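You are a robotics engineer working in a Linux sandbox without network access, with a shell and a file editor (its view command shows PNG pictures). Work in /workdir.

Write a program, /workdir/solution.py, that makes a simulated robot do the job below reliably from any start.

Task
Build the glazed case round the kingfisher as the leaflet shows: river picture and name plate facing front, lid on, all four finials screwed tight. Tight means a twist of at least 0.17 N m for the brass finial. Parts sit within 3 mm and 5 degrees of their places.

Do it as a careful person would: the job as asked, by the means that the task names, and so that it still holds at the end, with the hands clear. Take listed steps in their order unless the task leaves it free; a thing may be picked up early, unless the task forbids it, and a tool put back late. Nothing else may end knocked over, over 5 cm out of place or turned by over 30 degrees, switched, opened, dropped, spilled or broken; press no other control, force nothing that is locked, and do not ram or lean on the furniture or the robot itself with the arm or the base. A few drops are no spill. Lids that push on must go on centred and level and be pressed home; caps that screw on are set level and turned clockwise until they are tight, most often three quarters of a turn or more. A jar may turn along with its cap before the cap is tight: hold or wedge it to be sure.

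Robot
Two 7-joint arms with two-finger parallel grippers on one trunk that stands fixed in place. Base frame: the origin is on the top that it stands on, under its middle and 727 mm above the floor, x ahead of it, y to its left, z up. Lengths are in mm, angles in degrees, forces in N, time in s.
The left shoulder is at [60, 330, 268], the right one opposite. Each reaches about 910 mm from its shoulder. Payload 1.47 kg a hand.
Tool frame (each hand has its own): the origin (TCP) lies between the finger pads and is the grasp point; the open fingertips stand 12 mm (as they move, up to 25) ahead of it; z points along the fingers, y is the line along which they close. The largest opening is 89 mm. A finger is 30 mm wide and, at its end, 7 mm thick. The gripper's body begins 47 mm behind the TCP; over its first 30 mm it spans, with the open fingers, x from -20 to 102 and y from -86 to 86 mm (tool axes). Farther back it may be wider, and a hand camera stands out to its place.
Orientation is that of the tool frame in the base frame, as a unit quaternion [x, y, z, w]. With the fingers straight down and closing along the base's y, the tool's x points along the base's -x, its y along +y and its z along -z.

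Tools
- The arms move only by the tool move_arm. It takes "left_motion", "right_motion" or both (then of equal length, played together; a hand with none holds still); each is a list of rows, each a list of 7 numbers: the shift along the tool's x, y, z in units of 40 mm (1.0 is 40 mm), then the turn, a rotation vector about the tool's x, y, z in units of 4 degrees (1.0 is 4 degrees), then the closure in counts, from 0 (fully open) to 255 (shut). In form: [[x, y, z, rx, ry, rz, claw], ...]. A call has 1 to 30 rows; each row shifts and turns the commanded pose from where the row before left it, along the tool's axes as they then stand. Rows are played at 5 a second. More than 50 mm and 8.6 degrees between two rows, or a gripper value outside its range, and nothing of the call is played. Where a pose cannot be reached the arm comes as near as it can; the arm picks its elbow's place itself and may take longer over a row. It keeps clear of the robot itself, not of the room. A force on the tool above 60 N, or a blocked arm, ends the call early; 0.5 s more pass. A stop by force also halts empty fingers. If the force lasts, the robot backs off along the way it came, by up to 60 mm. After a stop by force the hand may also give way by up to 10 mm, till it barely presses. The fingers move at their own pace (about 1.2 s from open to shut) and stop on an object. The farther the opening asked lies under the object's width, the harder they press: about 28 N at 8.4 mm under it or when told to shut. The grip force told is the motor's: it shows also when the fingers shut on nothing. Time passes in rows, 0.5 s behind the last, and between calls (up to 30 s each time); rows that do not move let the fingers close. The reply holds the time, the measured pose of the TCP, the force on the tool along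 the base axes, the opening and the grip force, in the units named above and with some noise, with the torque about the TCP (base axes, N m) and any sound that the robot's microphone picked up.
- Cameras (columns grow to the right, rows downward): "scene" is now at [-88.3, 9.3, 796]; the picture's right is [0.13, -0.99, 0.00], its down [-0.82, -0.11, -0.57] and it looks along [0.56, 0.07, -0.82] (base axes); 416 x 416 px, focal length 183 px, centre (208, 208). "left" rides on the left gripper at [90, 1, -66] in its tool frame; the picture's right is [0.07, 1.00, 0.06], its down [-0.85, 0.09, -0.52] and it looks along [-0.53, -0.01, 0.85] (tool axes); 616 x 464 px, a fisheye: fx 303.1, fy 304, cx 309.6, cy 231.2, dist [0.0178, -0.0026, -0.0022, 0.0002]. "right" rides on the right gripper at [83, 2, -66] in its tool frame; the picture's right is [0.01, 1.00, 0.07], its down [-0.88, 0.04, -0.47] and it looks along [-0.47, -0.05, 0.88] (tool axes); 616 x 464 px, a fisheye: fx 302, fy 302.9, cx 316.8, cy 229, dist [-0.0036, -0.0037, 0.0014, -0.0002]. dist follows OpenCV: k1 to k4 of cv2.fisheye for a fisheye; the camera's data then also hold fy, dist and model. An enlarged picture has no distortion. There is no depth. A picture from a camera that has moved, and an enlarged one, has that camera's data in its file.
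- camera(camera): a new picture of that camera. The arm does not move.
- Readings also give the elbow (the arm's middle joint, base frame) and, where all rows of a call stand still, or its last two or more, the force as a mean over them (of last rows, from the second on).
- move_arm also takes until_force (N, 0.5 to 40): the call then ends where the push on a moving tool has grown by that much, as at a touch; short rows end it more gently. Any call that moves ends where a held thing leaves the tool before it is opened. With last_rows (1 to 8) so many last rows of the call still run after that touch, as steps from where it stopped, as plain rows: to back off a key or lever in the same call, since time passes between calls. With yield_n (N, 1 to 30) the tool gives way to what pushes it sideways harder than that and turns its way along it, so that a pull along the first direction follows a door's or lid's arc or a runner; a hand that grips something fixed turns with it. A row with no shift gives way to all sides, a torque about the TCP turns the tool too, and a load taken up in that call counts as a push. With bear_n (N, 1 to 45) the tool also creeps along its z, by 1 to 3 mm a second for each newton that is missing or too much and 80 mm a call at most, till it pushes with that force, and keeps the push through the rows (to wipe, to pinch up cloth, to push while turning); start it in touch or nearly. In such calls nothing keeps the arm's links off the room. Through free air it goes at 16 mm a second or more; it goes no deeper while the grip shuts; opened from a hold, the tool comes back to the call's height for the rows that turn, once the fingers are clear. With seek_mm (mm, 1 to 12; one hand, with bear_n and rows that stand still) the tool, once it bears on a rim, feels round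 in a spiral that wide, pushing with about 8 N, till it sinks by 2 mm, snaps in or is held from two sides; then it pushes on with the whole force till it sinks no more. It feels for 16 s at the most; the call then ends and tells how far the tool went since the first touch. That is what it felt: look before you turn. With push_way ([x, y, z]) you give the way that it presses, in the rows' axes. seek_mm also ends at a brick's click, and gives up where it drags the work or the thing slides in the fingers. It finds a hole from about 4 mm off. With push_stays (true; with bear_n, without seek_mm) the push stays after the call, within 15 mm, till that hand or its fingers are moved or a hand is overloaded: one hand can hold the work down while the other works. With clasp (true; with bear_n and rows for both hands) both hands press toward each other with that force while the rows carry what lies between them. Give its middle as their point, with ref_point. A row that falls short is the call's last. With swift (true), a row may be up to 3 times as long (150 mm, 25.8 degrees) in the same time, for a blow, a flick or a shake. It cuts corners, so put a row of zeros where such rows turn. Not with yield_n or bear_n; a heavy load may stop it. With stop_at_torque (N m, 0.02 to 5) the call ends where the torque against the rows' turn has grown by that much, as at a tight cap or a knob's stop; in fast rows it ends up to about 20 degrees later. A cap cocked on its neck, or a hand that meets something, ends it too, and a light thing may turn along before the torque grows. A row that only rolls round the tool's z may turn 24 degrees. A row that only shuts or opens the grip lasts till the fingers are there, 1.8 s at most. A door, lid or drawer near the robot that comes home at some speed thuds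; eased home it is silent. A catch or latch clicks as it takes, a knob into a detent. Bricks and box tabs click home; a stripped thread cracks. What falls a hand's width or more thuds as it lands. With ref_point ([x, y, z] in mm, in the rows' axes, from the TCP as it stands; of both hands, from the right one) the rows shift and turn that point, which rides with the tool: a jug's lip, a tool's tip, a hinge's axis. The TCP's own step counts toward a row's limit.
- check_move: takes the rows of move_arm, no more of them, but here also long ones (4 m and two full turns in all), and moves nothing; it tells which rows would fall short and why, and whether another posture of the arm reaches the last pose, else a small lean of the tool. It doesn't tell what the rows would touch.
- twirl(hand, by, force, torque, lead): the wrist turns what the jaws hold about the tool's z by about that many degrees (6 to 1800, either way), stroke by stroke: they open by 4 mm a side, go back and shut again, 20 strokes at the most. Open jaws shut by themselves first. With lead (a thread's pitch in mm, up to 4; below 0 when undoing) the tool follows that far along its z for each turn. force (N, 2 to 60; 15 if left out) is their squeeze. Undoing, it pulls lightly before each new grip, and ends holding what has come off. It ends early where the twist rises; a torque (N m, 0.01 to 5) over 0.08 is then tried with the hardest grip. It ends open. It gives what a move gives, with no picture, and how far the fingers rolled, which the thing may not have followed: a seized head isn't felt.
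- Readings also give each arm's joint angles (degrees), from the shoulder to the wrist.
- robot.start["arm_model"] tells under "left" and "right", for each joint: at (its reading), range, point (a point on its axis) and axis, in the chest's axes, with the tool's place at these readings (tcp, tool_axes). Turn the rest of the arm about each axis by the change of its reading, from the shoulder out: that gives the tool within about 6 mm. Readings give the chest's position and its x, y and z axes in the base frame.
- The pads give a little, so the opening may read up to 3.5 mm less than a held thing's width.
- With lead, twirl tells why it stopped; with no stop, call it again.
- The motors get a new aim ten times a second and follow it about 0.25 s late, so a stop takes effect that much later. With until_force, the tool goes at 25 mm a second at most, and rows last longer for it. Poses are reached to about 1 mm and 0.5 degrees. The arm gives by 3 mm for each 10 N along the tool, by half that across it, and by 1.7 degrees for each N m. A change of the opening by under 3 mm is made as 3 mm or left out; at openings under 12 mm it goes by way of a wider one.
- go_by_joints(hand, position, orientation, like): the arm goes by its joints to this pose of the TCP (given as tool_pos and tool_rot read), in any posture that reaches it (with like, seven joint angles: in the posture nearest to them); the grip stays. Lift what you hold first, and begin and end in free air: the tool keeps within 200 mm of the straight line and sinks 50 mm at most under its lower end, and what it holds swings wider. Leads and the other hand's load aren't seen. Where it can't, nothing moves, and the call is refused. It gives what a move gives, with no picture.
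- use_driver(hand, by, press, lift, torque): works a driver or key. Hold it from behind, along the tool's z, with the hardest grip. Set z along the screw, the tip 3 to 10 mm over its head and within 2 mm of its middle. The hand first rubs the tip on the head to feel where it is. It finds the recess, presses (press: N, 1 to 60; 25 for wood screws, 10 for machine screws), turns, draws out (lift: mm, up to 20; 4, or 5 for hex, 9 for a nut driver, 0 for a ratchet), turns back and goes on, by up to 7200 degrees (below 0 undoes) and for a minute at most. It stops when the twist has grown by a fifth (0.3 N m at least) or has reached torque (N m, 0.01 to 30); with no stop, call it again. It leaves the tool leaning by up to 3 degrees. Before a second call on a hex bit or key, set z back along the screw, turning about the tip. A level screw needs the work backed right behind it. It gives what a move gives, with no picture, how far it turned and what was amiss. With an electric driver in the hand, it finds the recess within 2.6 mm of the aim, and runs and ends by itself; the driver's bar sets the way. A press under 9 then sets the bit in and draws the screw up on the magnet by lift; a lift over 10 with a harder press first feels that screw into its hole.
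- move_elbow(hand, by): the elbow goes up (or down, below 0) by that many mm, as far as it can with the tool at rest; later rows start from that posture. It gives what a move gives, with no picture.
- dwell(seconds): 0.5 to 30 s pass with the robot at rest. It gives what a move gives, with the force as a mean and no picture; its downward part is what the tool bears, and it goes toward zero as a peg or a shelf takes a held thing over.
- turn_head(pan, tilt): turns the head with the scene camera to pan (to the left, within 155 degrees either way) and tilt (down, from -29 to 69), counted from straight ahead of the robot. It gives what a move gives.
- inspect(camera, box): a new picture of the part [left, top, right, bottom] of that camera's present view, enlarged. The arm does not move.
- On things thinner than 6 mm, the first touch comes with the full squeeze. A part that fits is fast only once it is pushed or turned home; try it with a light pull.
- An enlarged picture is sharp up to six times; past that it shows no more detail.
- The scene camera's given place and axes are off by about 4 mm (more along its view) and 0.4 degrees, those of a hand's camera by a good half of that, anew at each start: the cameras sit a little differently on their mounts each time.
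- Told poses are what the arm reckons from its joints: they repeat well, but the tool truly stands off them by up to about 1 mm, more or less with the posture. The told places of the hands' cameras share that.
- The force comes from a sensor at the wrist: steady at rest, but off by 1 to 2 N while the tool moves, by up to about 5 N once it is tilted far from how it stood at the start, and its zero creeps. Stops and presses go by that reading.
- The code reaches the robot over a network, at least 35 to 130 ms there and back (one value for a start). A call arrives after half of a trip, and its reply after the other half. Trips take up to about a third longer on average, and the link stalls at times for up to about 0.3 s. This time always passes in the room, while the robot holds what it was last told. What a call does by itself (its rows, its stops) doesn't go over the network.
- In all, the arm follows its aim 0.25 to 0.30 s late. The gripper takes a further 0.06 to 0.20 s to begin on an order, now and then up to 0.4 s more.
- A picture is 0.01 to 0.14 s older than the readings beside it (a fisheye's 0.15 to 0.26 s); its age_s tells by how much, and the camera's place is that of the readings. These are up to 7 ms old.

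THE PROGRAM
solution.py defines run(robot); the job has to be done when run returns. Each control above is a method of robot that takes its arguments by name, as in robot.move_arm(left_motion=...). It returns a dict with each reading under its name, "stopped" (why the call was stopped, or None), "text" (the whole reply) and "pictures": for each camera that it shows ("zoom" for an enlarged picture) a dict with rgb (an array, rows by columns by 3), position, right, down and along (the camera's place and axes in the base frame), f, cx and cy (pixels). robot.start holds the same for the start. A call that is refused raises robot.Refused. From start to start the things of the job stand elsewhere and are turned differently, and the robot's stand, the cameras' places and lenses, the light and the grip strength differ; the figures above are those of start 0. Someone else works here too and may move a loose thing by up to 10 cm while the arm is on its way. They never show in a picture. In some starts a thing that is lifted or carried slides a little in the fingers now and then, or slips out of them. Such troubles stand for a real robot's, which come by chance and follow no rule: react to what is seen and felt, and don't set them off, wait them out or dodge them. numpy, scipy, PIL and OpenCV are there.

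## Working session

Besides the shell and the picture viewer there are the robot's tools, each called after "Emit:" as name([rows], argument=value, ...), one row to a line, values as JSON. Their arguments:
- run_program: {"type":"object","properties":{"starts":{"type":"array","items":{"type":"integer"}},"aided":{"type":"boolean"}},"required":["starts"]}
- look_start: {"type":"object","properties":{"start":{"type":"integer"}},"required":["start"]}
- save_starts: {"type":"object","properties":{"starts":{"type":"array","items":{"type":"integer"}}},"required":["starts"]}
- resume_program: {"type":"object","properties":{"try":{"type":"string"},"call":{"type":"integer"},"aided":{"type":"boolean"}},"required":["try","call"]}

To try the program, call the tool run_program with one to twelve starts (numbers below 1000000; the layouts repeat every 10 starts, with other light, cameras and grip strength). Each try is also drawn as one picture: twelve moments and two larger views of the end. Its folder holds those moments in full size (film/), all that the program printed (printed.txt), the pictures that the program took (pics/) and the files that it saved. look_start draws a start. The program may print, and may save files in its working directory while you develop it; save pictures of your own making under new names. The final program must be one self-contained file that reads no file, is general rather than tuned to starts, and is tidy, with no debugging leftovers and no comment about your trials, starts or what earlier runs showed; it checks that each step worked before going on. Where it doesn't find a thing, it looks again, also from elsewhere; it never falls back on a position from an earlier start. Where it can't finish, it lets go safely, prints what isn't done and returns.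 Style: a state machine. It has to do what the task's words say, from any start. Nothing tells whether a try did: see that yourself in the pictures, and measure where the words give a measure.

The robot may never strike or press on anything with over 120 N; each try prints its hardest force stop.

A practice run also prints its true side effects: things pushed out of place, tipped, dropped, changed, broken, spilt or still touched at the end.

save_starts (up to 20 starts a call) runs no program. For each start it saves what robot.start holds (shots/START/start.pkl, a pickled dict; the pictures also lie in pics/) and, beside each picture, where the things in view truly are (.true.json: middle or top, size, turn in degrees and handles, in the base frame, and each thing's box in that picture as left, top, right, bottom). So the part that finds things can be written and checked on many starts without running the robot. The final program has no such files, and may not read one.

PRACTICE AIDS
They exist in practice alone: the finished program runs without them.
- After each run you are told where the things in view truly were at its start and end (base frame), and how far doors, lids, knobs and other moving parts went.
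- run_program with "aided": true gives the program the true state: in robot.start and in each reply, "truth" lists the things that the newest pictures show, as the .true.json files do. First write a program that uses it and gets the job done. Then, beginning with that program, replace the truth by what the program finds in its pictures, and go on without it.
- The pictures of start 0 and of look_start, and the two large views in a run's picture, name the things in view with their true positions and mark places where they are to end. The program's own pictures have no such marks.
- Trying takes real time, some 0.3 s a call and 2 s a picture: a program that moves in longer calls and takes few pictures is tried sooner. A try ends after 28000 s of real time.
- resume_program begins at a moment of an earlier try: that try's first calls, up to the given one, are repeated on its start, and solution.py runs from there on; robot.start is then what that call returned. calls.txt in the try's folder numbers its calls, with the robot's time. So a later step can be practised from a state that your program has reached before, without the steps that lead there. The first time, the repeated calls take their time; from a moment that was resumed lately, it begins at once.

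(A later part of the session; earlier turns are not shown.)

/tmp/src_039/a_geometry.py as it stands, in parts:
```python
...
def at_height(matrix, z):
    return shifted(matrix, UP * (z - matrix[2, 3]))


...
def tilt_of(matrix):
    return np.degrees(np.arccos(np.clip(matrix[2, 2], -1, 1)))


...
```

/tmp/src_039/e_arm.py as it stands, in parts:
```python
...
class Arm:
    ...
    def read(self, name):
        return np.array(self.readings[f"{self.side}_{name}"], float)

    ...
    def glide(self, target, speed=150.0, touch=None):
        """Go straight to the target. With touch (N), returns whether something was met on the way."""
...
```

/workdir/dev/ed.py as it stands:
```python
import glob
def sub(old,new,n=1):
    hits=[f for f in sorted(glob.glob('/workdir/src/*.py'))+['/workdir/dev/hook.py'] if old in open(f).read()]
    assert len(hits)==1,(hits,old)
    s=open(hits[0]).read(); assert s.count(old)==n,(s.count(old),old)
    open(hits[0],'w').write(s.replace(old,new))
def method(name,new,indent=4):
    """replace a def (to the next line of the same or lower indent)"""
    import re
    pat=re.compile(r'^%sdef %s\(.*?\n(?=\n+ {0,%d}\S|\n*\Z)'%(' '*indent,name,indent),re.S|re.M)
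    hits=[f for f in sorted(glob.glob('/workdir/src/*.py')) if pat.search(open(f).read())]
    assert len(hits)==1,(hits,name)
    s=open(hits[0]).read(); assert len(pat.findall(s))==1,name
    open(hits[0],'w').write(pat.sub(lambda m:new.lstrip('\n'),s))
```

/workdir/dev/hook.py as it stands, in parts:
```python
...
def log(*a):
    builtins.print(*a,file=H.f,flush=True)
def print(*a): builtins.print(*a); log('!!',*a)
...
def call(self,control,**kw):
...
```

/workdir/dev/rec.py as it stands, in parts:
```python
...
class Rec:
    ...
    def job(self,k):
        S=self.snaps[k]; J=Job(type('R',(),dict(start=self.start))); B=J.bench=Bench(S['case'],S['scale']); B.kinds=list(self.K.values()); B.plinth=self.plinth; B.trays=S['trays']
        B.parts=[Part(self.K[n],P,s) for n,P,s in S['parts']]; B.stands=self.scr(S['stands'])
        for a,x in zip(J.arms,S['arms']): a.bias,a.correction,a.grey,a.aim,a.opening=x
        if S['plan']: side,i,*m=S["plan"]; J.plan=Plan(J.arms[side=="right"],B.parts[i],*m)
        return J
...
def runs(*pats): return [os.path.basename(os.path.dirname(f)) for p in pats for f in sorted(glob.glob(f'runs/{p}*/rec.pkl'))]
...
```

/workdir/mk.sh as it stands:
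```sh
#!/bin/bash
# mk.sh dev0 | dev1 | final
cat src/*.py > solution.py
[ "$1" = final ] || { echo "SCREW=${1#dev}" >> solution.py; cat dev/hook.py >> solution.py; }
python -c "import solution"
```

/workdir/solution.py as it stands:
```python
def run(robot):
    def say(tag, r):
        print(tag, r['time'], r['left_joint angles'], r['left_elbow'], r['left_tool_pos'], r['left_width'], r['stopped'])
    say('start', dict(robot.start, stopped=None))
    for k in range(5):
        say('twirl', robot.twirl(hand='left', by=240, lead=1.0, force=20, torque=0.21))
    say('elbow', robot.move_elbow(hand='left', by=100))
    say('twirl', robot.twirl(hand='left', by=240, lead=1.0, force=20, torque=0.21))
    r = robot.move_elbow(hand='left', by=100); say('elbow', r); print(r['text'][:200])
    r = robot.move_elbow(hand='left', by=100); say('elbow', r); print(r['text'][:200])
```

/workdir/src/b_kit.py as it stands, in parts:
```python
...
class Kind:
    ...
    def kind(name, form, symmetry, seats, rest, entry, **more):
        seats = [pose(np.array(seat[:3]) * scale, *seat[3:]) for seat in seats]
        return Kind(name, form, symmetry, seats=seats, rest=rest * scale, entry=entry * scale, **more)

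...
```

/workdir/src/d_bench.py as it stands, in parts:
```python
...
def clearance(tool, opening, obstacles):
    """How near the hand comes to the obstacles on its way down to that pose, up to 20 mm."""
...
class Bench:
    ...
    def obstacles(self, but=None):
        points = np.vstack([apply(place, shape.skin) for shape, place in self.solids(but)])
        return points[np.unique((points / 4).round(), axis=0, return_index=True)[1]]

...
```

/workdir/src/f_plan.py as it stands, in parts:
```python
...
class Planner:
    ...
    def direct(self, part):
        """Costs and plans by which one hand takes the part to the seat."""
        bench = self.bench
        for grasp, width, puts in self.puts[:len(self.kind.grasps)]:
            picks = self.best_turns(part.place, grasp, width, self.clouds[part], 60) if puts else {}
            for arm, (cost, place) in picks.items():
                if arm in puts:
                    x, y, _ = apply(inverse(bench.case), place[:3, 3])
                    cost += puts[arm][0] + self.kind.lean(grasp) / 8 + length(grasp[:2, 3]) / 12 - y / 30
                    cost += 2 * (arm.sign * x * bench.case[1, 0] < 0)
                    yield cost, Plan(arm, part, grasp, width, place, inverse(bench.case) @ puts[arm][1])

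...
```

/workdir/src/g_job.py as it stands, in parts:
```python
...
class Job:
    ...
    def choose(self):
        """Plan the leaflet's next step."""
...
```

```bash
cd /workdir && python - <<'E'
exec(open('dev/ed.py').read())
method('twirl','''
    def twirl(self, by):
        """Turn a finial on its thread; returns whether it got tight. If it runs free, the open hand rolls back."""
        start, self.opening = self.tool, WIDEST
        stopped = self.call("twirl", hand=self.side, by=by, lead=PITCH if by > 0 else -PITCH, force=20,
                            torque=TIGHT if by > 0 else 2 * TIGHT)
        self.aim, self.opening = self.tool, self.width
        if not stopped:
            self.glide(at_height(start, self.aim[2, 3]))
        return "torque asked for" in (stopped or "")
''')
E
cat > dev/moves.py <<'E'
import glob,re,sys,numpy as np
for f in [f for p in sys.argv[1:] for f in sorted(glob.glob(f'runs/{p}*/log.txt'))]:
    out=[]
    for l in open(f):
        if l[0].isupper(): st=l.split('#')[0]+'#'+l.split('#')[1].split()[0]
        m=re.match(r'  fit\d+ plinth v\[\d+, \d+, \d+\] q (\S+) \[(.*?)\] \[(.*?)\]',l)
        if m:
            d=np.array(m[2].split(),float); r=float(m[3].split()[2])
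            if np.hypot(*d[:2])>2.3 or abs(r)>1.2: out.append(f'{st} {d[:2]} {r};')
    print(f.split('/')[1],*out)
E
python dev/moves.py 038 039
```

```text
038_start122
038_start123 ALIGN name plate #166 [-2.4 -1.2] -0.2; ALIGN pillar #348 [-1.  -2.3] 0.3; ALIGN pillar #348 [0.5 2.3] 0.4; ALIGN pillar #348 [-1.3 -3.9] 4.0; ALIGN pillar #348 [2.9 0.9] 0.4; VERIFY pillar #365 [-2.6 -2.6] -0.1; VERIFY pillar #365 [ 0.4 -3.8] 1.1; ALIGN pillar #482 [-2.5  1.2] 0.1; ALIGN pillar #482 [ 2.3 -1.4] -0.1; VERIFY pillar #499 [ 1.2 -3. ] -0.3; VERIFY pillar #499 [ 1.2 -3.1] -0.3; VERIFY pillar #499 [ 0.1 10.7] -3.7; VERIFY pillar #499 [-2.3  4.4] -1.5; PRESS backdrop #680 [-2.7 -2.3] 0.0; ALIGN narrow pane #1047 [-0.1  6.2] -0.0; ALIGN narrow pane #1047 [-0.   3.3] 3.0; ALIGN narrow pane #1047 [ 0.1 -1.9] 1.3; ALIGN narrow pane #1047 [-1.3  5.3] -0.4; ALIGN narrow pane #1047 [ 0.3 -7.5] 1.2; VERIFY narrow pane #1067 [ 0.8 -1.7] 1.3; VERIFY narrow pane #1067 [0.6 4.8] -1.4; ALIGN finial #1174 [-6.  0.] 2.7;
038_start125
038_start126
038_start127 ALIGN finial #720 [ -2.9 -10.5] 0.9;
038_start128
038_start129 VERIFY finial #720 [0.7 2.6] -0.2;
038_start130
039_start131
039_start132 ALIGN narrow pane #562 [0.6 2.4] -0.3;
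039_start133 ALIGN reed tuft #252 [0.2 2.6] 0.2; ALIGN kingfisher #295 [-0.8 -2.4] -0.1;
039_start135
039_start136 ALIGN narrow pane #733 [-1.8 -1.9] 0.0; ALIGN narrow pane #733 [-0.1 -1.8] 4.2; ALIGN narrow pane #733 [-1.8 -3.9] 3.0; VERIFY narrow pane #750 [ 0.3 -2.8] -0.0; VERIFY narrow pane #750 [ 4.2 -2.5] -1.8; ALIGN narrow pane #776 [-0.8 -2.8] 0.1; ALIGN finial #860 [-5.   2.9] 7.1;
039_start137
039_start138 VERIFY pillar #625 [ 1.4 -2.3] 0.0; ALIGN narrow pane #730 [ 1.7 -2. ] 0.1;
039_start139
```

```bash
cd /workdir && for d in runs/03[89]_*; do echo -n "${d: -3} "; grep "  plan " $d/log.txt | sed -E 's/  plan (l|r)[a-z]+ (...).* lean ([0-9]+) room (\S+) (\S+).*/\1\2\3/' | tr '\n' ' '; echo; done; grep -c "refused" runs/02[89]*/log.txt runs/03[89]*/log.txt | grep -v ":0"
```

```text
122 rnam0 lpeb24 lree24 lkin12 lpil0 rpil12 rpil0 rpil0 rbac0 rwid0 lnar0 rnar0 llid0 lfin12 lfin0 lfin12 lfin12 
123 rnam36 lpeb12 lree24 lkin12 rpil0 rpil0 rpil0 rpil0 rbac0 rwid0 lnar0 rnar12 rnar12 llid0 lfin0 lfin12 lfin0 lfin0 
125 rnam36 lpeb12 lree24 lkin12 
126 rnam36 lpeb24 lree24 lkin12 rpil0 rpil0 rpil0 rpil0 rbac0 rwid0 rnar12 rnar24 llid0 lfin0 lfin0 lfin0 lfin12 lfin0 
127 rnam36 lpeb12 lree24 lkin12 rpil0 rpil0 rpil12 rpil0 rbac0 rwid0 rnar12 lnar0 llid0 lfin0 lfin0 lfin0 lfin0 lfin0 lfin12 
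128 lnam0 lpeb12 lree24 lkin12 rpil0 rpil0 rpil0 rpil0 rbac0 rwid0 rnar12 rnar12 llid0 lfin0 lfin0 lfin0 lfin0 lfin12 lfin12 rfin102 
129 rnam36 lpeb12 lree24 lkin12 lpil0 lpil0 rpil12 rpil0 rbac12 lwid0 lnar0 rnar0 llid0 lfin0 lfin0 lfin0 lfin0 lfin0 lfin12 
130 rnam0 lpeb24 lree12 lkin12 lpil0 lpil0 rpil0 rpil0 rbac0 rwid0 lnar0 rnar0 llid0 lfin0 lfin0 lfin0 lfin0 
131 rnam36 lpeb24 lree24 lkin12 rpil0 rpil0 rpil0 rpil0 rbac0 rwid0 rnar12 rnar12 llid0 lfin0 lfin12 lfin0 lfin12 
132 rnam0 lpeb24 lree24 lkin12 lpil0 rpil12 rpil0 rpil0 rbac0 rwid0 lnar0 rnar0 llid0 lfin12 lfin0 lfin12 lfin12 
133 rnam36 lpeb24 lree24 lkin12 rpil0 rpil0 rpil0 rpil0 rbac0 rwid0 lnar0 rnar12 rnar12 llid0 llid0 lfin0 lfin0 lfin0 lfin12 lfin0 lfin121 
135 rnam36 lpeb12 lree24 lkin12 rpil12 rpil0 rpil0 rpil0 rbac0 rwid0 lnar0 rnar12 llid0 lfin0 lfin0 lfin0 lfin0 lfin0 
136 rnam36 lpeb24 lree24 lkin12 rpil0 rpil0 rpil0 rpil0 lpil67 rbac0 rwid0 rnar12 rnar24 llid0 lfin0 lfin0 lfin0 lfin12 
137 rnam36 lpeb12 lree24 lkin12 rpil0 rpil0 rpil12 rpil0 rbac0 rwid0 rnar12 lnar0 llid0 lfin0 lfin0 lfin0 lfin0 lfin24 
138 lnam0 lpeb12 lree24 lkin12 rpil0 rpil0 rpil0 rpil0 rbac0 rwid0 rnar12 rnar12 llid0 lfin0 lfin0 lfin0 lfin12 
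139 rnam36 lpeb12 lree24 lkin12 lpil0 lpil0 rpil12 rpil0 rbac12 lwid0 lnar0 rnar0 llid0 lfin0 lfin0 lfin0 lfin0 lfin12 
runs/038_start123/log.txt:1
runs/039_start133/log.txt:1
```

```bash
cd /workdir && python - <<'E'
exec(open('dev/ed.py').read())
sub("cost += 2 * (arm.sign * x * bench.case[1, 0] < 0)","cost += 3.5 * (arm.sign * x * bench.case[1, 0] < 0)")
E
cat > dev/plan_short.py <<'E'
exec(open('dev/rec.py').read())
for n in runs(*sys.argv[1:]):
    R=Rec(n); k=next(k for k in range(len(R.snaps)) if len(R.snaps[k]['parts'])==17); J=R.job(k); B=J.bench; out=[]
    while True:
        try:
            if J.choose()!=J.approach: break
        except Setback as e: out.append('FAIL %s'%e); break
        p=J.plan; C=B.obstacles(p.part)
        out.append('%s%s%.0f/%.0f'%(p.arm.side[0],p.part.kind.name[:3],180-tilt_of(p.grasp),min(clearance(P@p.grasp,p.opening,C) for P in(p.home,B.case@p.seat))))
        p.part.seat=p.seat; p.part.place=B.case@p.seat
    print(n[-3:],*out,flush=True)
E
(python dev/plan_short.py 038_start130 039_start13[123] > /tmp/p1.txt & python dev/plan_short.py 039_start13[56789] > /tmp/p2.txt; wait); cat /tmp/p1.txt /tmp/p2.txt
```

```text
130 rnam0/9 lpeb24/17 lree12/8 lkin12/15 rpil12/10 lpil0/14 rpil0/11 rpil0/14 rbac0/15 rwid0/16 lnar0/20 rnar0/20 llid0/20 lfin0/15 lfin0/15 lfin0/15 lfin0/15
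131 rnam36/7 lpeb24/16 lree24/13 lkin12/16 rpil0/14 rpil0/14 rpil0/14 rpil0/14 rbac0/16 rwid0/18 rnar12/18 rnar12/18 llid0/20 lfin0/15 lfin12/15 lfin0/13 lfin12/15
132 rnam0/7 lpeb24/13 lree24/12 lkin12/15 rpil12/13 rpil12/13 rpil0/13 rpil0/14 rbac0/15 rwid0/17 lnar0/20 rnar0/20 llid0/20 lfin12/15 lfin0/15 lfin12/15 lfin12/14
133 rnam36/6 lpeb24/16 lree24/13 lkin12/16 rpil0/13 rpil0/14 rpil0/14 rpil0/14 rbac0/17 rwid0/18 rnar12/18 rnar12/18 llid0/20 lfin0/15 lfin12/15 lfin0/15 lfin0/15
135 rnam36/6 lpeb12/16 lree24/12 lkin12/15 rpil12/13 rpil0/13 rpil0/14 rpil0/13 rbac0/15 rwid0/16 rnar12/17 rnar12/17 llid0/20 lfin0/15 lfin0/15 lfin0/11 lfin0/16
136 rnam36/6 lpeb24/15 lree24/12 lkin12/15 rpil0/13 rpil0/13 rpil0/13 rpil0/13 rbac0/15 rwid0/17 rnar12/17 rnar24/13 llid0/20 lfin0/15 lfin0/15 lfin0/15 lfin12/13
137 rnam36/6 lpeb12/16 lree24/12 lkin12/15 rpil0/13 rpil0/13 rpil12/13 rpil0/13 rbac0/15 rwid0/16 rnar12/17 rnar12/17 llid0/20 lfin0/15 lfin0/15 lfin0/15 lfin0/15
138 lree24/11 lkin12/15 rpil0/13 rpil0/13 rpil0/12 rpil0/13 rbac0/15 rwid0/16 rnar12/17 rnar12/17 llid0/20 lfin0/15 lfin0/15 lfin0/15 lfin12/14
139 rnam36/7 lpeb12/17 lree24/12 lkin12/15 lpil0/13 lpil0/13 rpil12/13 rpil0/13 rbac12/15 rwid24/17 lnar0/20 rnar0/20 llid0/20 lfin0/15 lfin0/15 lfin0/15 lfin12/12
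```

```bash
cd /workdir && ./mk.sh final && python dev/unused.py; awk 'length>120' solution.py; ./mk.sh dev1; rm -rf /tmp/src_043; cp -r src /tmp/src_043; rm -rf runs/0[012]*/pics; df -h . | tail -1
```

```text
fn run
/dev/vda        252G   11G   71G  13% /
```

Emit:
run_program(starts=[140,141,142,143,145,146,147,149])

```text
start 140: the program ran to its end; ended at 1808 s after 1036 calls; force stops 0; side effects: none; picture: runs/043_start140/film.png
truly, at the start (base frame, mm): case plinth middle [525.0, 31.0, 88.0], turned 58.0 degrees; grooved pillar middle [460.0, -137.0, 64.0], turned -18.0 degrees; grooved pillar middle [451.0, -173.0, 64.0], turned 106.0 degrees; grooved pillar middle [407.0, -124.0, 64.0], turned 135.0 degrees; grooved pillar middle [390.0, -159.0, 64.0], turned -119.0 degrees; painted backdrop middle [261.0, -78.0, 66.0], turned 58.0 degrees; narrow pane middle [263.0, -206.0, 66.0], turned 58.0 degrees; narrow pane middle [326.0, -246.0, 66.0], turned 58.0 degrees; wide pane middle [340.0, -84.0, 66.0], turned 58.0 degrees; kingfisher middle [666.0, 146.0, 63.0], turned 58.0 degrees; reed tuft middle [713.0, 221.0, 53.0], turned 19.0 degrees; river pebble middle [748.0, 276.0, 20.0], turned -65.0 degrees; kingfisher name plate middle [398.0, -286.0, 19.0], turned -122.0 degrees; case lid middle [551.0, 313.0, 24.0], turned 58.0 degrees; brass finial middle [596.0, 193.0, 14.0], turned 88.0 degrees; brass finial middle [631.0, 232.0, 14.0], turned -64.0 degrees
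truly, at the end (base frame, mm): case plinth middle [524.0, 33.0, 88.0], turned 58.0 degrees; grooved pillar middle [518.0, -56.0, 95.0], turned -31.0 degrees; grooved pillar middle [435.0, -4.0, 95.0], turned 149.0 degrees; grooved pillar middle [602.0, 78.0, 95.0], turned 149.0 degrees; grooved pillar middle [519.0, 130.0, 95.0], turned -123.0 degrees; painted backdrop middle [477.0, 63.0, 97.0], turned 58.0 degrees; narrow pane middle [560.0, 104.0, 97.0], turned 148.0 degrees; narrow pane middle [477.0, -30.0, 97.0], turned -33.0 degrees; wide pane middle [559.0, 11.0, 97.0], turned 58.0 degrees; kingfisher middle [516.0, 35.0, 82.0], turned 58.0 degrees; reed tuft middle [528.0, 90.0, 75.0], turned 131.0 degrees; river pebble middle [507.0, -2.0, 42.0], turned -140.0 degrees; kingfisher name plate middle [579.0, -1.0, 42.0], turned 58.0 degrees; case lid middle [519.0, 36.0, 173.0], turned 58.0 degrees; brass finial middle [517.0, -56.0, 178.0], turned -5.0 degrees; brass finial middle [601.0, 78.0, 178.0], turned -112.0 degrees
approach: the finial is not where it was
The case is built and all four finials are tight.
sim 1808 real 3525 press None

start 141: the program ran to its end; ended at 1627 s after 890 calls; force stops 0; side effects: none; picture: runs/043_start141/film.png
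truly, at the start (base frame, mm): case plinth middle [451.0, -5.0, 92.0], turned 37.0 degrees; grooved pillar middle [331.0, -140.0, 67.0], turned 130.0 degrees; grooved pillar middle [302.0, -178.0, 67.0], turned -144.0 degrees; grooved pillar middle [291.0, -109.0, 67.0], turned 124.0 degrees; grooved pillar middle [248.0, -163.0, 67.0], turned -15.0 degrees; painted backdrop middle [159.0, -13.0, 69.0], turned 37.0 degrees; narrow pane middle [114.0, -137.0, 69.0], turned 37.0 degrees; narrow pane middle [160.0, -198.0, 69.0], turned 37.0 degrees; wide pane middle [232.0, -48.0, 69.0], turned 37.0 degrees; kingfisher middle [629.0, 54.0, 66.0], turned 37.0 degrees; reed tuft middle [701.0, 109.0, 56.0], turned -52.0 degrees; river pebble middle [755.0, 149.0, 22.0], turned -162.0 degrees; kingfisher name plate middle [214.0, -263.0, 21.0], turned -145.0 degrees; case lid middle [579.0, 256.0, 26.0], turned 37.0 degrees; brass finial middle [584.0, 98.0, 16.0], turned -129.0 degrees; brass finial middle [611.0, 125.0, 16.0], turned -34.0 degrees
truly, at the end (base frame, mm): case plinth middle [451.0, -4.0, 92.0], turned 37.0 degrees; grooved pillar middle [352.0, -7.0, 99.0], turned -143.0 degrees; grooved pillar middle [411.0, -86.0, 99.0], turned -144.0 degrees; grooved pillar middle [481.0, 91.0, 99.0], turned 37.0 degrees; grooved pillar middle [541.0, 11.0, 99.0], turned 38.0 degrees; painted backdrop middle [417.0, 41.0, 101.0], turned 37.0 degrees; narrow pane middle [511.0, 51.0, 101.0], turned 127.0 degrees; narrow pane middle [382.0, -47.0, 101.0], turned 127.0 degrees; wide pane middle [476.0, -38.0, 101.0], turned 36.0 degrees; kingfisher middle [444.0, 1.0, 85.0], turned 36.0 degrees; reed tuft middle [475.0, 49.0, 78.0], turned 59.0 degrees; river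 pebble middle [422.0, -31.0, 45.0], turned 122.0 degrees; kingfisher name plate middle [490.0, -56.0, 44.0], turned 37.0 degrees; case lid middle [446.0, 2.0, 179.0], turned 37.0 degrees; brass finial middle [351.0, -7.0, 184.0], turned -52.0 degrees; brass finial middle [411.0, -87.0, 184.0], turned -4.0 degrees
The case is built and all four finials are tight.
sim 1626 real 3195 press None

start 142: the program ran to its end; ended at 1734 s after 873 calls; force stops 0; side effects: none; picture: runs/043_start142/film.png
truly, at the start (base frame, mm): case plinth middle [535.0, -4.0, 88.0], turned 54.0 degrees; grooved pillar middle [451.0, -179.0, 64.0], turned -118.0 degrees; grooved pillar middle [418.0, -217.0, 64.0], turned 58.0 degrees; grooved pillar middle [422.0, -136.0, 64.0], turned 148.0 degrees; grooved pillar middle [386.0, -184.0, 64.0], turned 119.0 degrees; painted backdrop middle [342.0, -106.0, 66.0], turned 54.0 degrees; narrow pane middle [257.0, -222.0, 66.0], turned 54.0 degrees; narrow pane middle [317.0, -266.0, 66.0], turned 54.0 degrees; wide pane middle [264.0, -94.0, 66.0], turned 54.0 degrees; kingfisher middle [684.0, 100.0, 63.0], turned 54.0 degrees; reed tuft middle [736.0, 171.0, 53.0], turned 17.0 degrees; river pebble middle [775.0, 224.0, 20.0], turned 2.0 degrees; kingfisher name plate middle [385.0, -311.0, 19.0], turned -126.0 degrees; case lid middle [581.0, 275.0, 24.0], turned 54.0 degrees; brass finial middle [628.0, 126.0, 14.0], turned -109.0 degrees; brass finial middle [659.0, 172.0, 14.0], turned -97.0 degrees
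truly, at the end (base frame, mm): case plinth middle [534.0, -4.0, 88.0], turned 53.0 degrees; grooved pillar middle [614.0, 36.0, 95.0], turned -127.0 degrees; grooved pillar middle [442.0, -34.0, 95.0], turned 53.0 degrees; grooved pillar middle [536.0, 93.0, 95.0], turned -125.0 degrees; grooved pillar middle [519.0, -92.0, 95.0], turned -127.0 degrees; painted backdrop middle [490.0, 29.0, 97.0], turned 53.0 degrees; narrow pane middle [575.0, 65.0, 97.0], turned -37.0 degrees; narrow pane middle [481.0, -63.0, 97.0], turned -37.0 degrees; wide pane middle [566.0, -28.0, 97.0], turned 53.0 degrees; kingfisher middle [526.0, -1.0, 82.0], turned 53.0 degrees; reed tuft middle [542.0, 53.0, 75.0], turned 118.0 degrees; river pebble middle [514.0, -37.0, 42.0], turned -79.0 degrees; kingfisher name plate middle [586.0, -42.0, 42.0], turned 53.0 degrees; case lid middle [528.0, 1.0, 173.0], turned 53.0 degrees; brass finial middle [442.0, -34.0, 178.0], turned -56.0 degrees; brass finial middle [614.0, 35.0, 178.0], turned -81.0 degrees
The case is built and all four finials are tight.
sim 1734 real 3450 press None

start 143: the program ran to its end; ended at 1844 s after 1053 calls; force stops 0; side effects: none; picture: runs/043_start143/film.png
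truly, at the start (base frame, mm): case plinth middle [456.0, 20.0, 88.0], turned 39.0 degrees; grooved pillar middle [342.0, -144.0, 64.0], turned -153.0 degrees; grooved pillar middle [287.0, -189.0, 64.0], turned -102.0 degrees; grooved pillar middle [322.0, -98.0, 64.0], turned -154.0 degrees; grooved pillar middle [275.0, -111.0, 64.0], turned 77.0 degrees; painted backdrop middle [239.0, -32.0, 66.0], turned 39.0 degrees; narrow pane middle [124.0, -126.0, 66.0], turned 39.0 degrees; narrow pane middle [173.0, -186.0, 66.0], turned 39.0 degrees; wide pane middle [164.0, -1.0, 66.0], turned 39.0 degrees; kingfisher middle [630.0, 87.0, 63.0], turned 39.0 degrees; reed tuft middle [701.0, 144.0, 52.0], turned -152.0 degrees; river pebble middle [752.0, 187.0, 18.0], turned 150.0 degrees; kingfisher name plate middle [230.0, -248.0, 18.0], turned -141.0 degrees; case lid middle [572.0, 286.0, 22.0], turned 39.0 degrees; brass finial middle [553.0, 151.0, 12.0], turned 114.0 degrees; brass finial middle [630.0, 176.0, 12.0], turned -147.0 degrees
truly, at the end (base frame, mm): case plinth middle [455.0, 21.0, 88.0], turned 39.0 degrees; grooved pillar middle [418.0, -63.0, 95.0], turned -140.0 degrees; grooved pillar middle [356.0, 15.0, 95.0], turned -50.0 degrees; grooved pillar middle [544.0, 40.0, 95.0], turned 130.0 degrees; grooved pillar middle [482.0, 117.0, 95.0], turned 130.0 degrees; painted backdrop middle [419.0, 66.0, 97.0], turned 39.0 degrees; narrow pane middle [514.0, 79.0, 97.0], turned -52.0 degrees; narrow pane middle [387.0, -24.0, 97.0], turned 128.0 degrees; wide pane middle [481.0, -12.0, 97.0], turned 39.0 degrees; kingfisher middle [448.0, 26.0, 82.0], turned 39.0 degrees; reed tuft middle [477.0, 76.0, 75.0], turned -57.0 degrees; river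 pebble middle [426.0, -7.0, 41.0], turned 70.0 degrees; kingfisher name plate middle [496.0, -30.0, 41.0], turned 39.0 degrees; case lid middle [450.0, 26.0, 175.0], turned 39.0 degrees; brass finial middle [544.0, 39.0, 181.0], turned 91.0 degrees; brass finial middle [482.0, 117.0, 181.0], turned -123.0 degrees
lift: the part slipped out of the fingers
The case is built and all four finials are tight.
sim 1844 real 3683 press None

start 145: the program ran to its end; ended at 1786 s after 902 calls; force stops 0; side effects: none; picture: runs/043_start145/film.png
truly, at the start (base frame, mm): case plinth middle [436.0, 48.0, 91.0], turned 46.0 degrees; grooved pillar middle [362.0, -121.0, 67.0], turned -127.0 degrees; grooved pillar middle [306.0, -137.0, 67.0], turned -112.0 degrees; grooved pillar middle [316.0, -80.0, 67.0], turned 62.0 degrees; grooved pillar middle [266.0, -110.0, 67.0], turned -71.0 degrees; painted backdrop middle [233.0, -27.0, 69.0], turned 46.0 degrees; narrow pane middle [132.0, -130.0, 69.0], turned 46.0 degrees; narrow pane middle [186.0, -182.0, 69.0], turned 46.0 degrees; wide pane middle [157.0, -5.0, 69.0], turned 46.0 degrees; kingfisher middle [597.0, 131.0, 66.0], turned 46.0 degrees; reed tuft middle [658.0, 195.0, 56.0], turned -90.0 degrees; river pebble middle [704.0, 242.0, 23.0], turned 55.0 degrees; kingfisher name plate middle [248.0, -235.0, 23.0], turned -134.0 degrees; case lid middle [519.0, 318.0, 27.0], turned 46.0 degrees; brass finial middle [544.0, 177.0, 17.0], turned -32.0 degrees; brass finial middle [563.0, 209.0, 17.0], turned 5.0 degrees
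truly, at the end (base frame, mm): case plinth middle [436.0, 49.0, 91.0], turned 46.0 degrees; grooved pillar middle [342.0, 31.0, 98.0], turned -43.0 degrees; grooved pillar middle [520.0, 76.0, 98.0], turned -44.0 degrees; grooved pillar middle [451.0, 144.0, 98.0], turned 48.0 degrees; grooved pillar middle [411.0, -36.0, 98.0], turned -46.0 degrees; painted backdrop middle [397.0, 87.0, 100.0], turned 46.0 degrees; narrow pane middle [486.0, 111.0, 100.0], turned -45.0 degrees; narrow pane middle [377.0, -2.0, 100.0], turned 136.0 degrees; wide pane middle [465.0, 20.0, 100.0], turned 46.0 degrees; kingfisher middle [429.0, 52.0, 85.0], turned 47.0 degrees; reed tuft middle [452.0, 104.0, 78.0], turned 78.0 degrees; river pebble middle [412.0, 18.0, 46.0], turned 9.0 degrees; kingfisher name plate middle [482.0, 4.0, 45.0], turned 46.0 degrees; case lid middle [431.0, 53.0, 175.0], turned 46.0 degrees; brass finial middle [341.0, 31.0, 181.0], turned -158.0 degrees; brass finial middle [411.0, -36.0, 181.0], turned -75.0 degrees
The case is built and all four finials are tight.
sim 1786 real 3618 press None

start 146: the program ran to its end; ended at 1758 s after 901 calls; force stops 0; side effects: none; picture: runs/043_start146/film.png
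truly, at the start (base frame, mm): case plinth middle [442.0, -10.0, 89.0], turned 39.0 degrees; grooved pillar middle [346.0, -169.0, 65.0], turned -145.0 degrees; grooved pillar middle [285.0, -215.0, 65.0], turned 55.0 degrees; grooved pillar middle [300.0, -129.0, 65.0], turned -116.0 degrees; grooved pillar middle [255.0, -148.0, 65.0], turned -37.0 degrees; painted backdrop middle [232.0, -61.0, 67.0], turned 39.0 degrees; narrow pane middle [120.0, -152.0, 67.0], turned 39.0 degrees; narrow pane middle [167.0, -210.0, 67.0], turned 39.0 degrees; wide pane middle [159.0, -30.0, 67.0], turned 39.0 degrees; kingfisher middle [612.0, 55.0, 64.0], turned 39.0 degrees; reed tuft middle [680.0, 111.0, 54.0], turned 41.0 degrees; river pebble middle [731.0, 152.0, 21.0], turned 66.0 degrees; kingfisher name plate middle [223.0, -270.0, 20.0], turned -141.0 degrees; case lid middle [555.0, 249.0, 25.0], turned 39.0 degrees; brass finial middle [564.0, 86.0, 15.0], turned 76.0 degrees; brass finial middle [612.0, 120.0, 15.0], turned -55.0 degrees
truly, at the end (base frame, mm): case plinth middle [442.0, -10.0, 89.0], turned 39.0 degrees; grooved pillar middle [407.0, -91.0, 96.0], turned -50.0 degrees; grooved pillar middle [346.0, -17.0, 96.0], turned 39.0 degrees; grooved pillar middle [529.0, 9.0, 96.0], turned -49.0 degrees; grooved pillar middle [468.0, 84.0, 96.0], turned -51.0 degrees; painted backdrop middle [407.0, 33.0, 98.0], turned 40.0 degrees; narrow pane middle [498.0, 47.0, 98.0], turned -52.0 degrees; narrow pane middle [377.0, -54.0, 98.0], turned 129.0 degrees; wide pane middle [468.0, -41.0, 98.0], turned 39.0 degrees; kingfisher middle [436.0, -5.0, 82.0], turned 39.0 degrees; reed tuft middle [464.0, 43.0, 76.0], turned 151.0 degrees; river pebble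 middle [415.0, -37.0, 43.0], turned -8.0 degrees; kingfisher name plate middle [483.0, -59.0, 43.0], turned 39.0 degrees; case lid middle [437.0, -4.0, 173.0], turned 39.0 degrees; brass finial middle [346.0, -17.0, 179.0], turned 37.0 degrees; brass finial middle [407.0, -91.0, 179.0], turned -34.0 degrees
The case is built and all four finials are tight.
sim 1758 real 3388 press None

start 147: the program ran to its end; ended at 1980 s after 1203 calls; force stops 0; side effects: none; picture: runs/043_start147/film.png
truly, at the start (base frame, mm): case plinth middle [445.0, 30.0, 90.0], turned 44.0 degrees; grooved pillar middle [356.0, -125.0, 67.0], turned -136.0 degrees; grooved pillar middle [331.0, -162.0, 67.0], turned 99.0 degrees; grooved pillar middle [310.0, -99.0, 67.0], turned -125.0 degrees; grooved pillar middle [271.0, -124.0, 67.0], turned 16.0 degrees; painted backdrop middle [241.0, -39.0, 68.0], turned 44.0 degrees; narrow pane middle [138.0, -140.0, 68.0], turned 44.0 degrees; narrow pane middle [189.0, -193.0, 68.0], turned 44.0 degrees; wide pane middle [165.0, -16.0, 68.0], turned 44.0 degrees; kingfisher middle [608.0, 108.0, 65.0], turned 44.0 degrees; reed tuft middle [671.0, 170.0, 55.0], turned 32.0 degrees; river pebble middle [718.0, 215.0, 23.0], turned 31.0 degrees; kingfisher name plate middle [250.0, -248.0, 22.0], turned -136.0 degrees; case lid middle [535.0, 296.0, 26.0], turned 44.0 degrees; brass finial middle [559.0, 162.0, 17.0], turned 159.0 degrees; brass finial middle [602.0, 188.0, 17.0], turned -10.0 degrees
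truly, at the end (base frame, mm): case plinth middle [445.0, 30.0, 90.0], turned 45.0 degrees; grooved pillar middle [417.0, -55.0, 97.0], turned -134.0 degrees; grooved pillar middle [350.0, 15.0, 97.0], turned 135.0 degrees; grooved pillar middle [530.0, 57.0, 97.0], turned -43.0 degrees; grooved pillar middle [462.0, 125.0, 97.0], turned 45.0 degrees; painted backdrop middle [406.0, 70.0, 99.0], turned 45.0 degrees; narrow pane middle [496.0, 91.0, 99.0], turned -46.0 degrees; narrow pane middle [383.0, -20.0, 99.0], turned 134.0 degrees; wide pane middle [474.0, 1.0, 99.0], turned 44.0 degrees; kingfisher middle [438.0, 33.0, 84.0], turned 45.0 degrees; reed tuft middle [461.0, 85.0, 77.0], turned -167.0 degrees; river pebble middle [419.0, 0.0, 45.0], turned -128.0 degrees; kingfisher name plate middle [490.0, -15.0, 44.0], turned 45.0 degrees; case lid middle [440.0, 35.0, 175.0], turned 45.0 degrees; brass finial middle [462.0, 125.0, 180.0], turned 137.0 degrees; brass finial middle [350.0, 14.0, 180.0], turned -117.0 degrees
carry: the part slipped out of the fingers
wake: the arm fell short
PRESS 51 N call 1029 left move_arm screw [ 147.2  -70.   -70.7  122.7  -63.    94.6 -175.5] [111.8 -33.5   2.8 140.7 -50.1  90.5 -68.3]
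screw: stopped in row 13 (left hand): the arm was blocked (upper arm on something outside); the commanded pose is now the measured one
The case is built and all four finials are tight.
sim 1980 real 3750 press 51 N

start 149: the program ran to its end; ended at 1412 s after 851 calls; force stops 0; side effects: halcyon leaflet is still touched; picture: runs/043_start149/film.png
truly, at the start (base frame, mm): case plinth middle [538.0, 124.0, 87.0], turned 76.0 degrees; grooved pillar middle [540.0, -74.0, 63.0], turned -115.0 degrees; grooved pillar middle [527.0, -143.0, 63.0], turned -13.0 degrees; grooved pillar middle [498.0, -53.0, 63.0], turned -87.0 degrees; grooved pillar middle [471.0, -99.0, 63.0], turned -39.0 degrees; painted backdrop middle [324.0, -63.0, 65.0], turned 76.0 degrees; narrow pane middle [366.0, -184.0, 65.0], turned 76.0 degrees; narrow pane middle [438.0, -202.0, 65.0], turned 76.0 degrees; wide pane middle [400.0, -44.0, 65.0], turned 76.0 degrees; kingfisher middle [635.0, 277.0, 62.0], turned 76.0 degrees; reed tuft middle [656.0, 363.0, 51.0], turned 155.0 degrees; river pebble middle [671.0, 426.0, 19.0], turned -143.0 degrees; kingfisher name plate middle [519.0, -216.0, 18.0], turned -104.0 degrees; case lid middle [473.0, 398.0, 22.0], turned 76.0 degrees; brass finial middle [578.0, 266.0, 13.0], turned -52.0 degrees; brass finial middle [573.0, 337.0, 13.0], turned 76.0 degrees
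truly, at the end (base frame, mm): case plinth middle [538.0, 125.0, 87.0], turned 77.0 degrees; grooved pillar middle [596.0, 194.0, 93.0], turned -102.0 degrees; grooved pillar middle [467.0, 60.0, 93.0], turned 77.0 degrees; grooved pillar middle [561.0, 39.0, 93.0], turned -15.0 degrees; grooved pillar middle [501.0, 215.0, 93.0], turned 77.0 degrees; painted backdrop middle [485.0, 138.0, 95.0], turned 77.0 degrees; narrow pane middle [549.0, 204.0, 95.0], turned 167.0 degrees; narrow pane middle [514.0, 50.0, 95.0], turned -13.0 degrees; wide pane middle [579.0, 116.0, 95.0], turned 77.0 degrees; kingfisher middle [530.0, 124.0, 80.0], turned 77.0 degrees; reed tuft middle [523.0, 180.0, 74.0], turned -25.0 degrees; kingfisher name plate middle [601.0, 111.0, 40.0], turned 77.0 degrees; case lid middle [532.0, 127.0, 171.0], turned 77.0 degrees; brass finial middle [578.0, 266.0, 13.0], turned -52.0 degrees; brass finial middle [561.0, 39.0, 178.0], turned 49.0 degrees; brass finial middle [596.0, 193.0, 177.0], turned 22.0 degrees
PRESS 37 N call 844 left move_arm screw [ -24.7   58.9   86.5   90.   -58.9   86.4 -175.5] [ 75.7 -35.7   1.6 143.7 -57.   61.  -88.2]
screw: stopped in row 8 (left hand): the arm was blocked (upper arm on something outside); the commanded pose is now the measured one
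recover: stopped in row 3 (left hand): the arm was blocked (upper arm on something outside); the commanded pose is now the measured one
recover: stopped in row 3 (left hand): the arm was blocked (upper arm on something outside); the commanded pose is now the measured one
PRESS 42 N call 847 left move_arm recover [ -23.4   60.8   94.    84.1  -61.5   95.7 -175.4] [ 75.7 -35.7   1.7 143.7 -57.   60.9 -88.3]
PRESS 68 N call 848 left move_arm wake [ -20.8   62.1   99.7   78.8  -64.5  102.8 -175.3] [ 75.7 -35.7   1.7 143.7 -57.   60.9 -88.3]
wake: stopped in row 3 (left hand): the arm was blocked (upper arm on something outside); the commanded pose is now the measured one
PRESS 69 N call 849 left move_arm wake [ -19.9   62.4  101.7   77.2  -66.   105.1 -175.4] [ 75.7 -35.7   1.6 143.7 -57.   60.9 -88.3]
wake: stopped in row 2 (left hand): the arm was blocked (upper arm on something outside); the commanded pose is now the measured one
wake: stopped in row 1 (left hand): the arm was blocked (upper arm on something outside); the commanded pose is now the measured one
Not done: finial x 2
sim 1412 real 2657 press 69 N
```

```bash
cd /workdir && for s in 147 149; do n=$(grep -n "PRESS [0-9]" runs/043_start$s/log.txt | head -1 | cut -d: -f1); sed -n "$((n-9)),$((n+6))p" runs/043_start$s/log.txt | cut -c1-200; echo; done; n=$(grep -n "carry: the part" runs/043_start147/log.txt | head -1 | cut -d: -f1); sed -n "$((n-5)),$((n+14))p" runs/043_start147/log.txt | cut -c1-260; python - <<'E'
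import re,glob
for d in sorted(glob.glob('runs/043*')):
    C=[l.split() for l in open(d+'/calls.txt')]; out=[]
    for a,b,c in zip(C,C[1:],C[2:]):
        if b[3]=='twirl': out.append('%.0f+%.1f'%(float(b[1])-float(a[1]),float(c[1])-float(b[1])))
    print(d[-3:],*out)
E
```

```text
INSERT finial #1023 t 1689 real 3088
    #1024 l move P [-76.5  43.1 205.9] F [-0.1 -0.2 -0.1] w 23.6  
    #1025 l move P [-76.7  43.1 198. ] F [-0.3 -0.2  0.7] w 23.6 4 stopped in row 5 (left hand): touch
  height 5.7
SCREW finial #1025 t 1692 real 3095
    #1026 l move P [-76.7  43.1 197.9] F [-0.3 -0.3  0. ] w 35.6  
    #1027 l move P [-78.6  47.9 195.8] F [-0.5  0.1  0.2] w 35.6  
    #1028 l twir P [-78.8  48.4 193.5] F [-0.1  0.1  0.2] w 35.6  fingers rolled: 720.0
    #1029 l move P [-77.2  48.4 195. ] F [-0.5 -0.2  0.3] w 35.6  stopped in row 13 (left hand): the arm was blocked (upper arm on something outside); the commanded pose is now the measured one
!! PRESS 51 N call 1029 left move_arm screw [ 147.2  -70.   -70.7  122.7  -63.    94.6 -175.5] [111.8 -33.5   2.8 140.7 -50.1  90.5 -68.3]
!! screw: stopped in row 13 (left hand): the arm was blocked (upper arm on something outside); the commanded pose is now the measured one
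RECOVER finial #1029 t 1740 real 3202
    #1030 l move P [-76.9  49.  215.5] F [-0.1  0.   0.2] w 35.6  
WAKE  #1030 t 1741 real 3204
    #1031 l move P [-76.8  48.4 317.2] F [-0.3  0.  -0.1] w 35.6  
SURVEY  #1034 t 1751 real 3215

    #838 l move P [-79.5 -49.3 196.5] F [0.7 0.5 1. ] w 22.7 4 stopped in row 5 (left hand): touch
  height 5.0
SCREW finial #838 t 1309 real 2438
    #839 l move P [-79.5 -49.3 196.4] F [0.1 0.8 0.7] w 35.2  
    #840 l move P [-78.8 -48.2 195.2] F [0.1 0.3 0.9] w 35.2  
    #841 l twir P [-79.3 -49.5 193. ] F [0.2 0.7 0.4] w 35.2  fingers rolled: 720.0
    #842 l move P [-78.1 -47.9 193.1] F [0.3 0.9 0.7] w 35.2  
    #843 l twir P [-78.9 -48.9 190.6] F [0.1 0.9 0.8] w 35.2  fingers rolled: 720.0
    #844 l move P [-78.9 -47.8 192.3] F [-0.1  0.7  0.8] w 35.2  stopped in row 8 (left hand): the arm was blocked (upper arm on something outside); the commanded pose is now the measured one
!! PRESS 37 N call 844 left move_arm screw [ -24.7   58.9   86.5   90.   -58.9   86.4 -175.5] [ 75.7 -35.7   1.6 143.7 -57.   61.  -88.2]
!! screw: stopped in row 8 (left hand): the arm was blocked (upper arm on something outside); the commanded pose is now the measured one
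RECOVER finial #844 t 1404 real 2648
    #845 l move P [-77.2 -48.4 205.9] F [0.2 0.9 0.6] w 35.2  stopped in row 3 (left hand): the arm was blocked (upper arm on something outside); the commanded pose is now the measured one
!! recover: stopped in row 3 (left hand): the arm was blocked (upper arm on something outside); the commanded pose is now the measured one
RECOVER finial #845 t 1405 real 2650
    #846 l move P [-76.3 -49.1 222.4] F [0.2 0.8 0.8] w 35.2  stopped in row 3 (left hand): the arm was blocked (upper arm on something outside); the commanded pose is now the measured one

    #744 l move P [186.6  63.6 118. ] F [ 0.1  0.  -0.1] w 24.0  
    #745 l move P [151.6  63.1 118. ] F [-0.1  0.2  0. ] w 24.0  
CARRY finial #745 t 1112 real 1986
    #746 l move P [151.6  63.2 290.6] F [ 0.1  0.2 -0.1] w 24.0  
    #747 l go_b P [109.6  -3.5 291.1] F [-1.9 -3.8 -0.7] w 0.0  heard: thud | stopped (left hand): the held thing left the tool; the commanded pose is now the measured one
!! carry: the part slipped out of the fingers
RECOVER finial #747 t 1115 real 1990
WAKE  #747 t 1115 real 1990
    #748 l move P [116.6  -0.5 317.3] F [0.1 0.1 0.5] w 0.0  
!! wake: the arm fell short
RECOVER  #748 t 1116 real 1993
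WAKE  #748 t 1116 real 1993
SURVEY  #749 t 1118 real 1995
   [('fin', 274, -14, 0, 1), ('fin', 331, -9, 0, 0), ('fin', 130, 19, 0, 1)]
CHOOSE  #896 t 1201 real 2168
  plan left finial lean 0 room 16.3 15.3 [ 78.7 -48.1 162.5] 
APPROACH finial #896 t 1201 real 2184
    #897 l move P [248.1 323.  374. ] F [ 0.2 -0.1  0. ] w 36.0  
  fit198 finial v[190] q 0.94 [-0.  -0.3 -0. ] [-0. -0. -0.]
    #901 l move P [331.2  -9.5  68.8] F [-0.1 -0.1  0.2] w 36.0  
140 49+0.9 51+0.8 37+0.9 51+0.9 52+0.8 37+0.9 51+0.8 52+0.9 37+0.9 51+0.8 52+0.9 36+0.9
141 51+0.8 51+0.7 50+0.8 42+6.5 41+6.6 48+0.8 50+0.7 51+0.8 48+0.7 50+0.7 51+0.7 50+0.8
142 51+0.8 52+0.8 51+0.8 51+0.9 51+0.9 50+0.9 51+0.9 51+0.9 50+0.9 52+0.9 52+0.8 50+0.9
143 51+0.7 51+0.8 49+0.8 51+0.8 42+6.6 49+0.8 51+0.8 51+0.8 62+0.8 51+0.8 52+0.8 49+0.8
145 49+0.8 50+0.8 50+0.8 35+0.7 51+1.0 49+1.0 50+0.8 35+0.8 51+0.8 51+0.8 50+0.8 35+0.8 50+0.8 50+0.9 50+0.8 36+1.1
146 51+0.9 50+0.9 57+0.8 50+0.9 50+0.9 50+0.8 50+0.9 42+6.7 49+0.9 50+0.9 51+0.8 57+0.9
147 51+0.9 51+0.8 49+0.9 50+0.9 51+0.9 49+0.9 51+0.9 50+0.9 48+0.9 42+3.4 50+0.9 50+0.9
149 50+0.8 52+0.8 35+0.8 50+0.8 51+0.8 35+0.7 50+0.9 41+2.1
```

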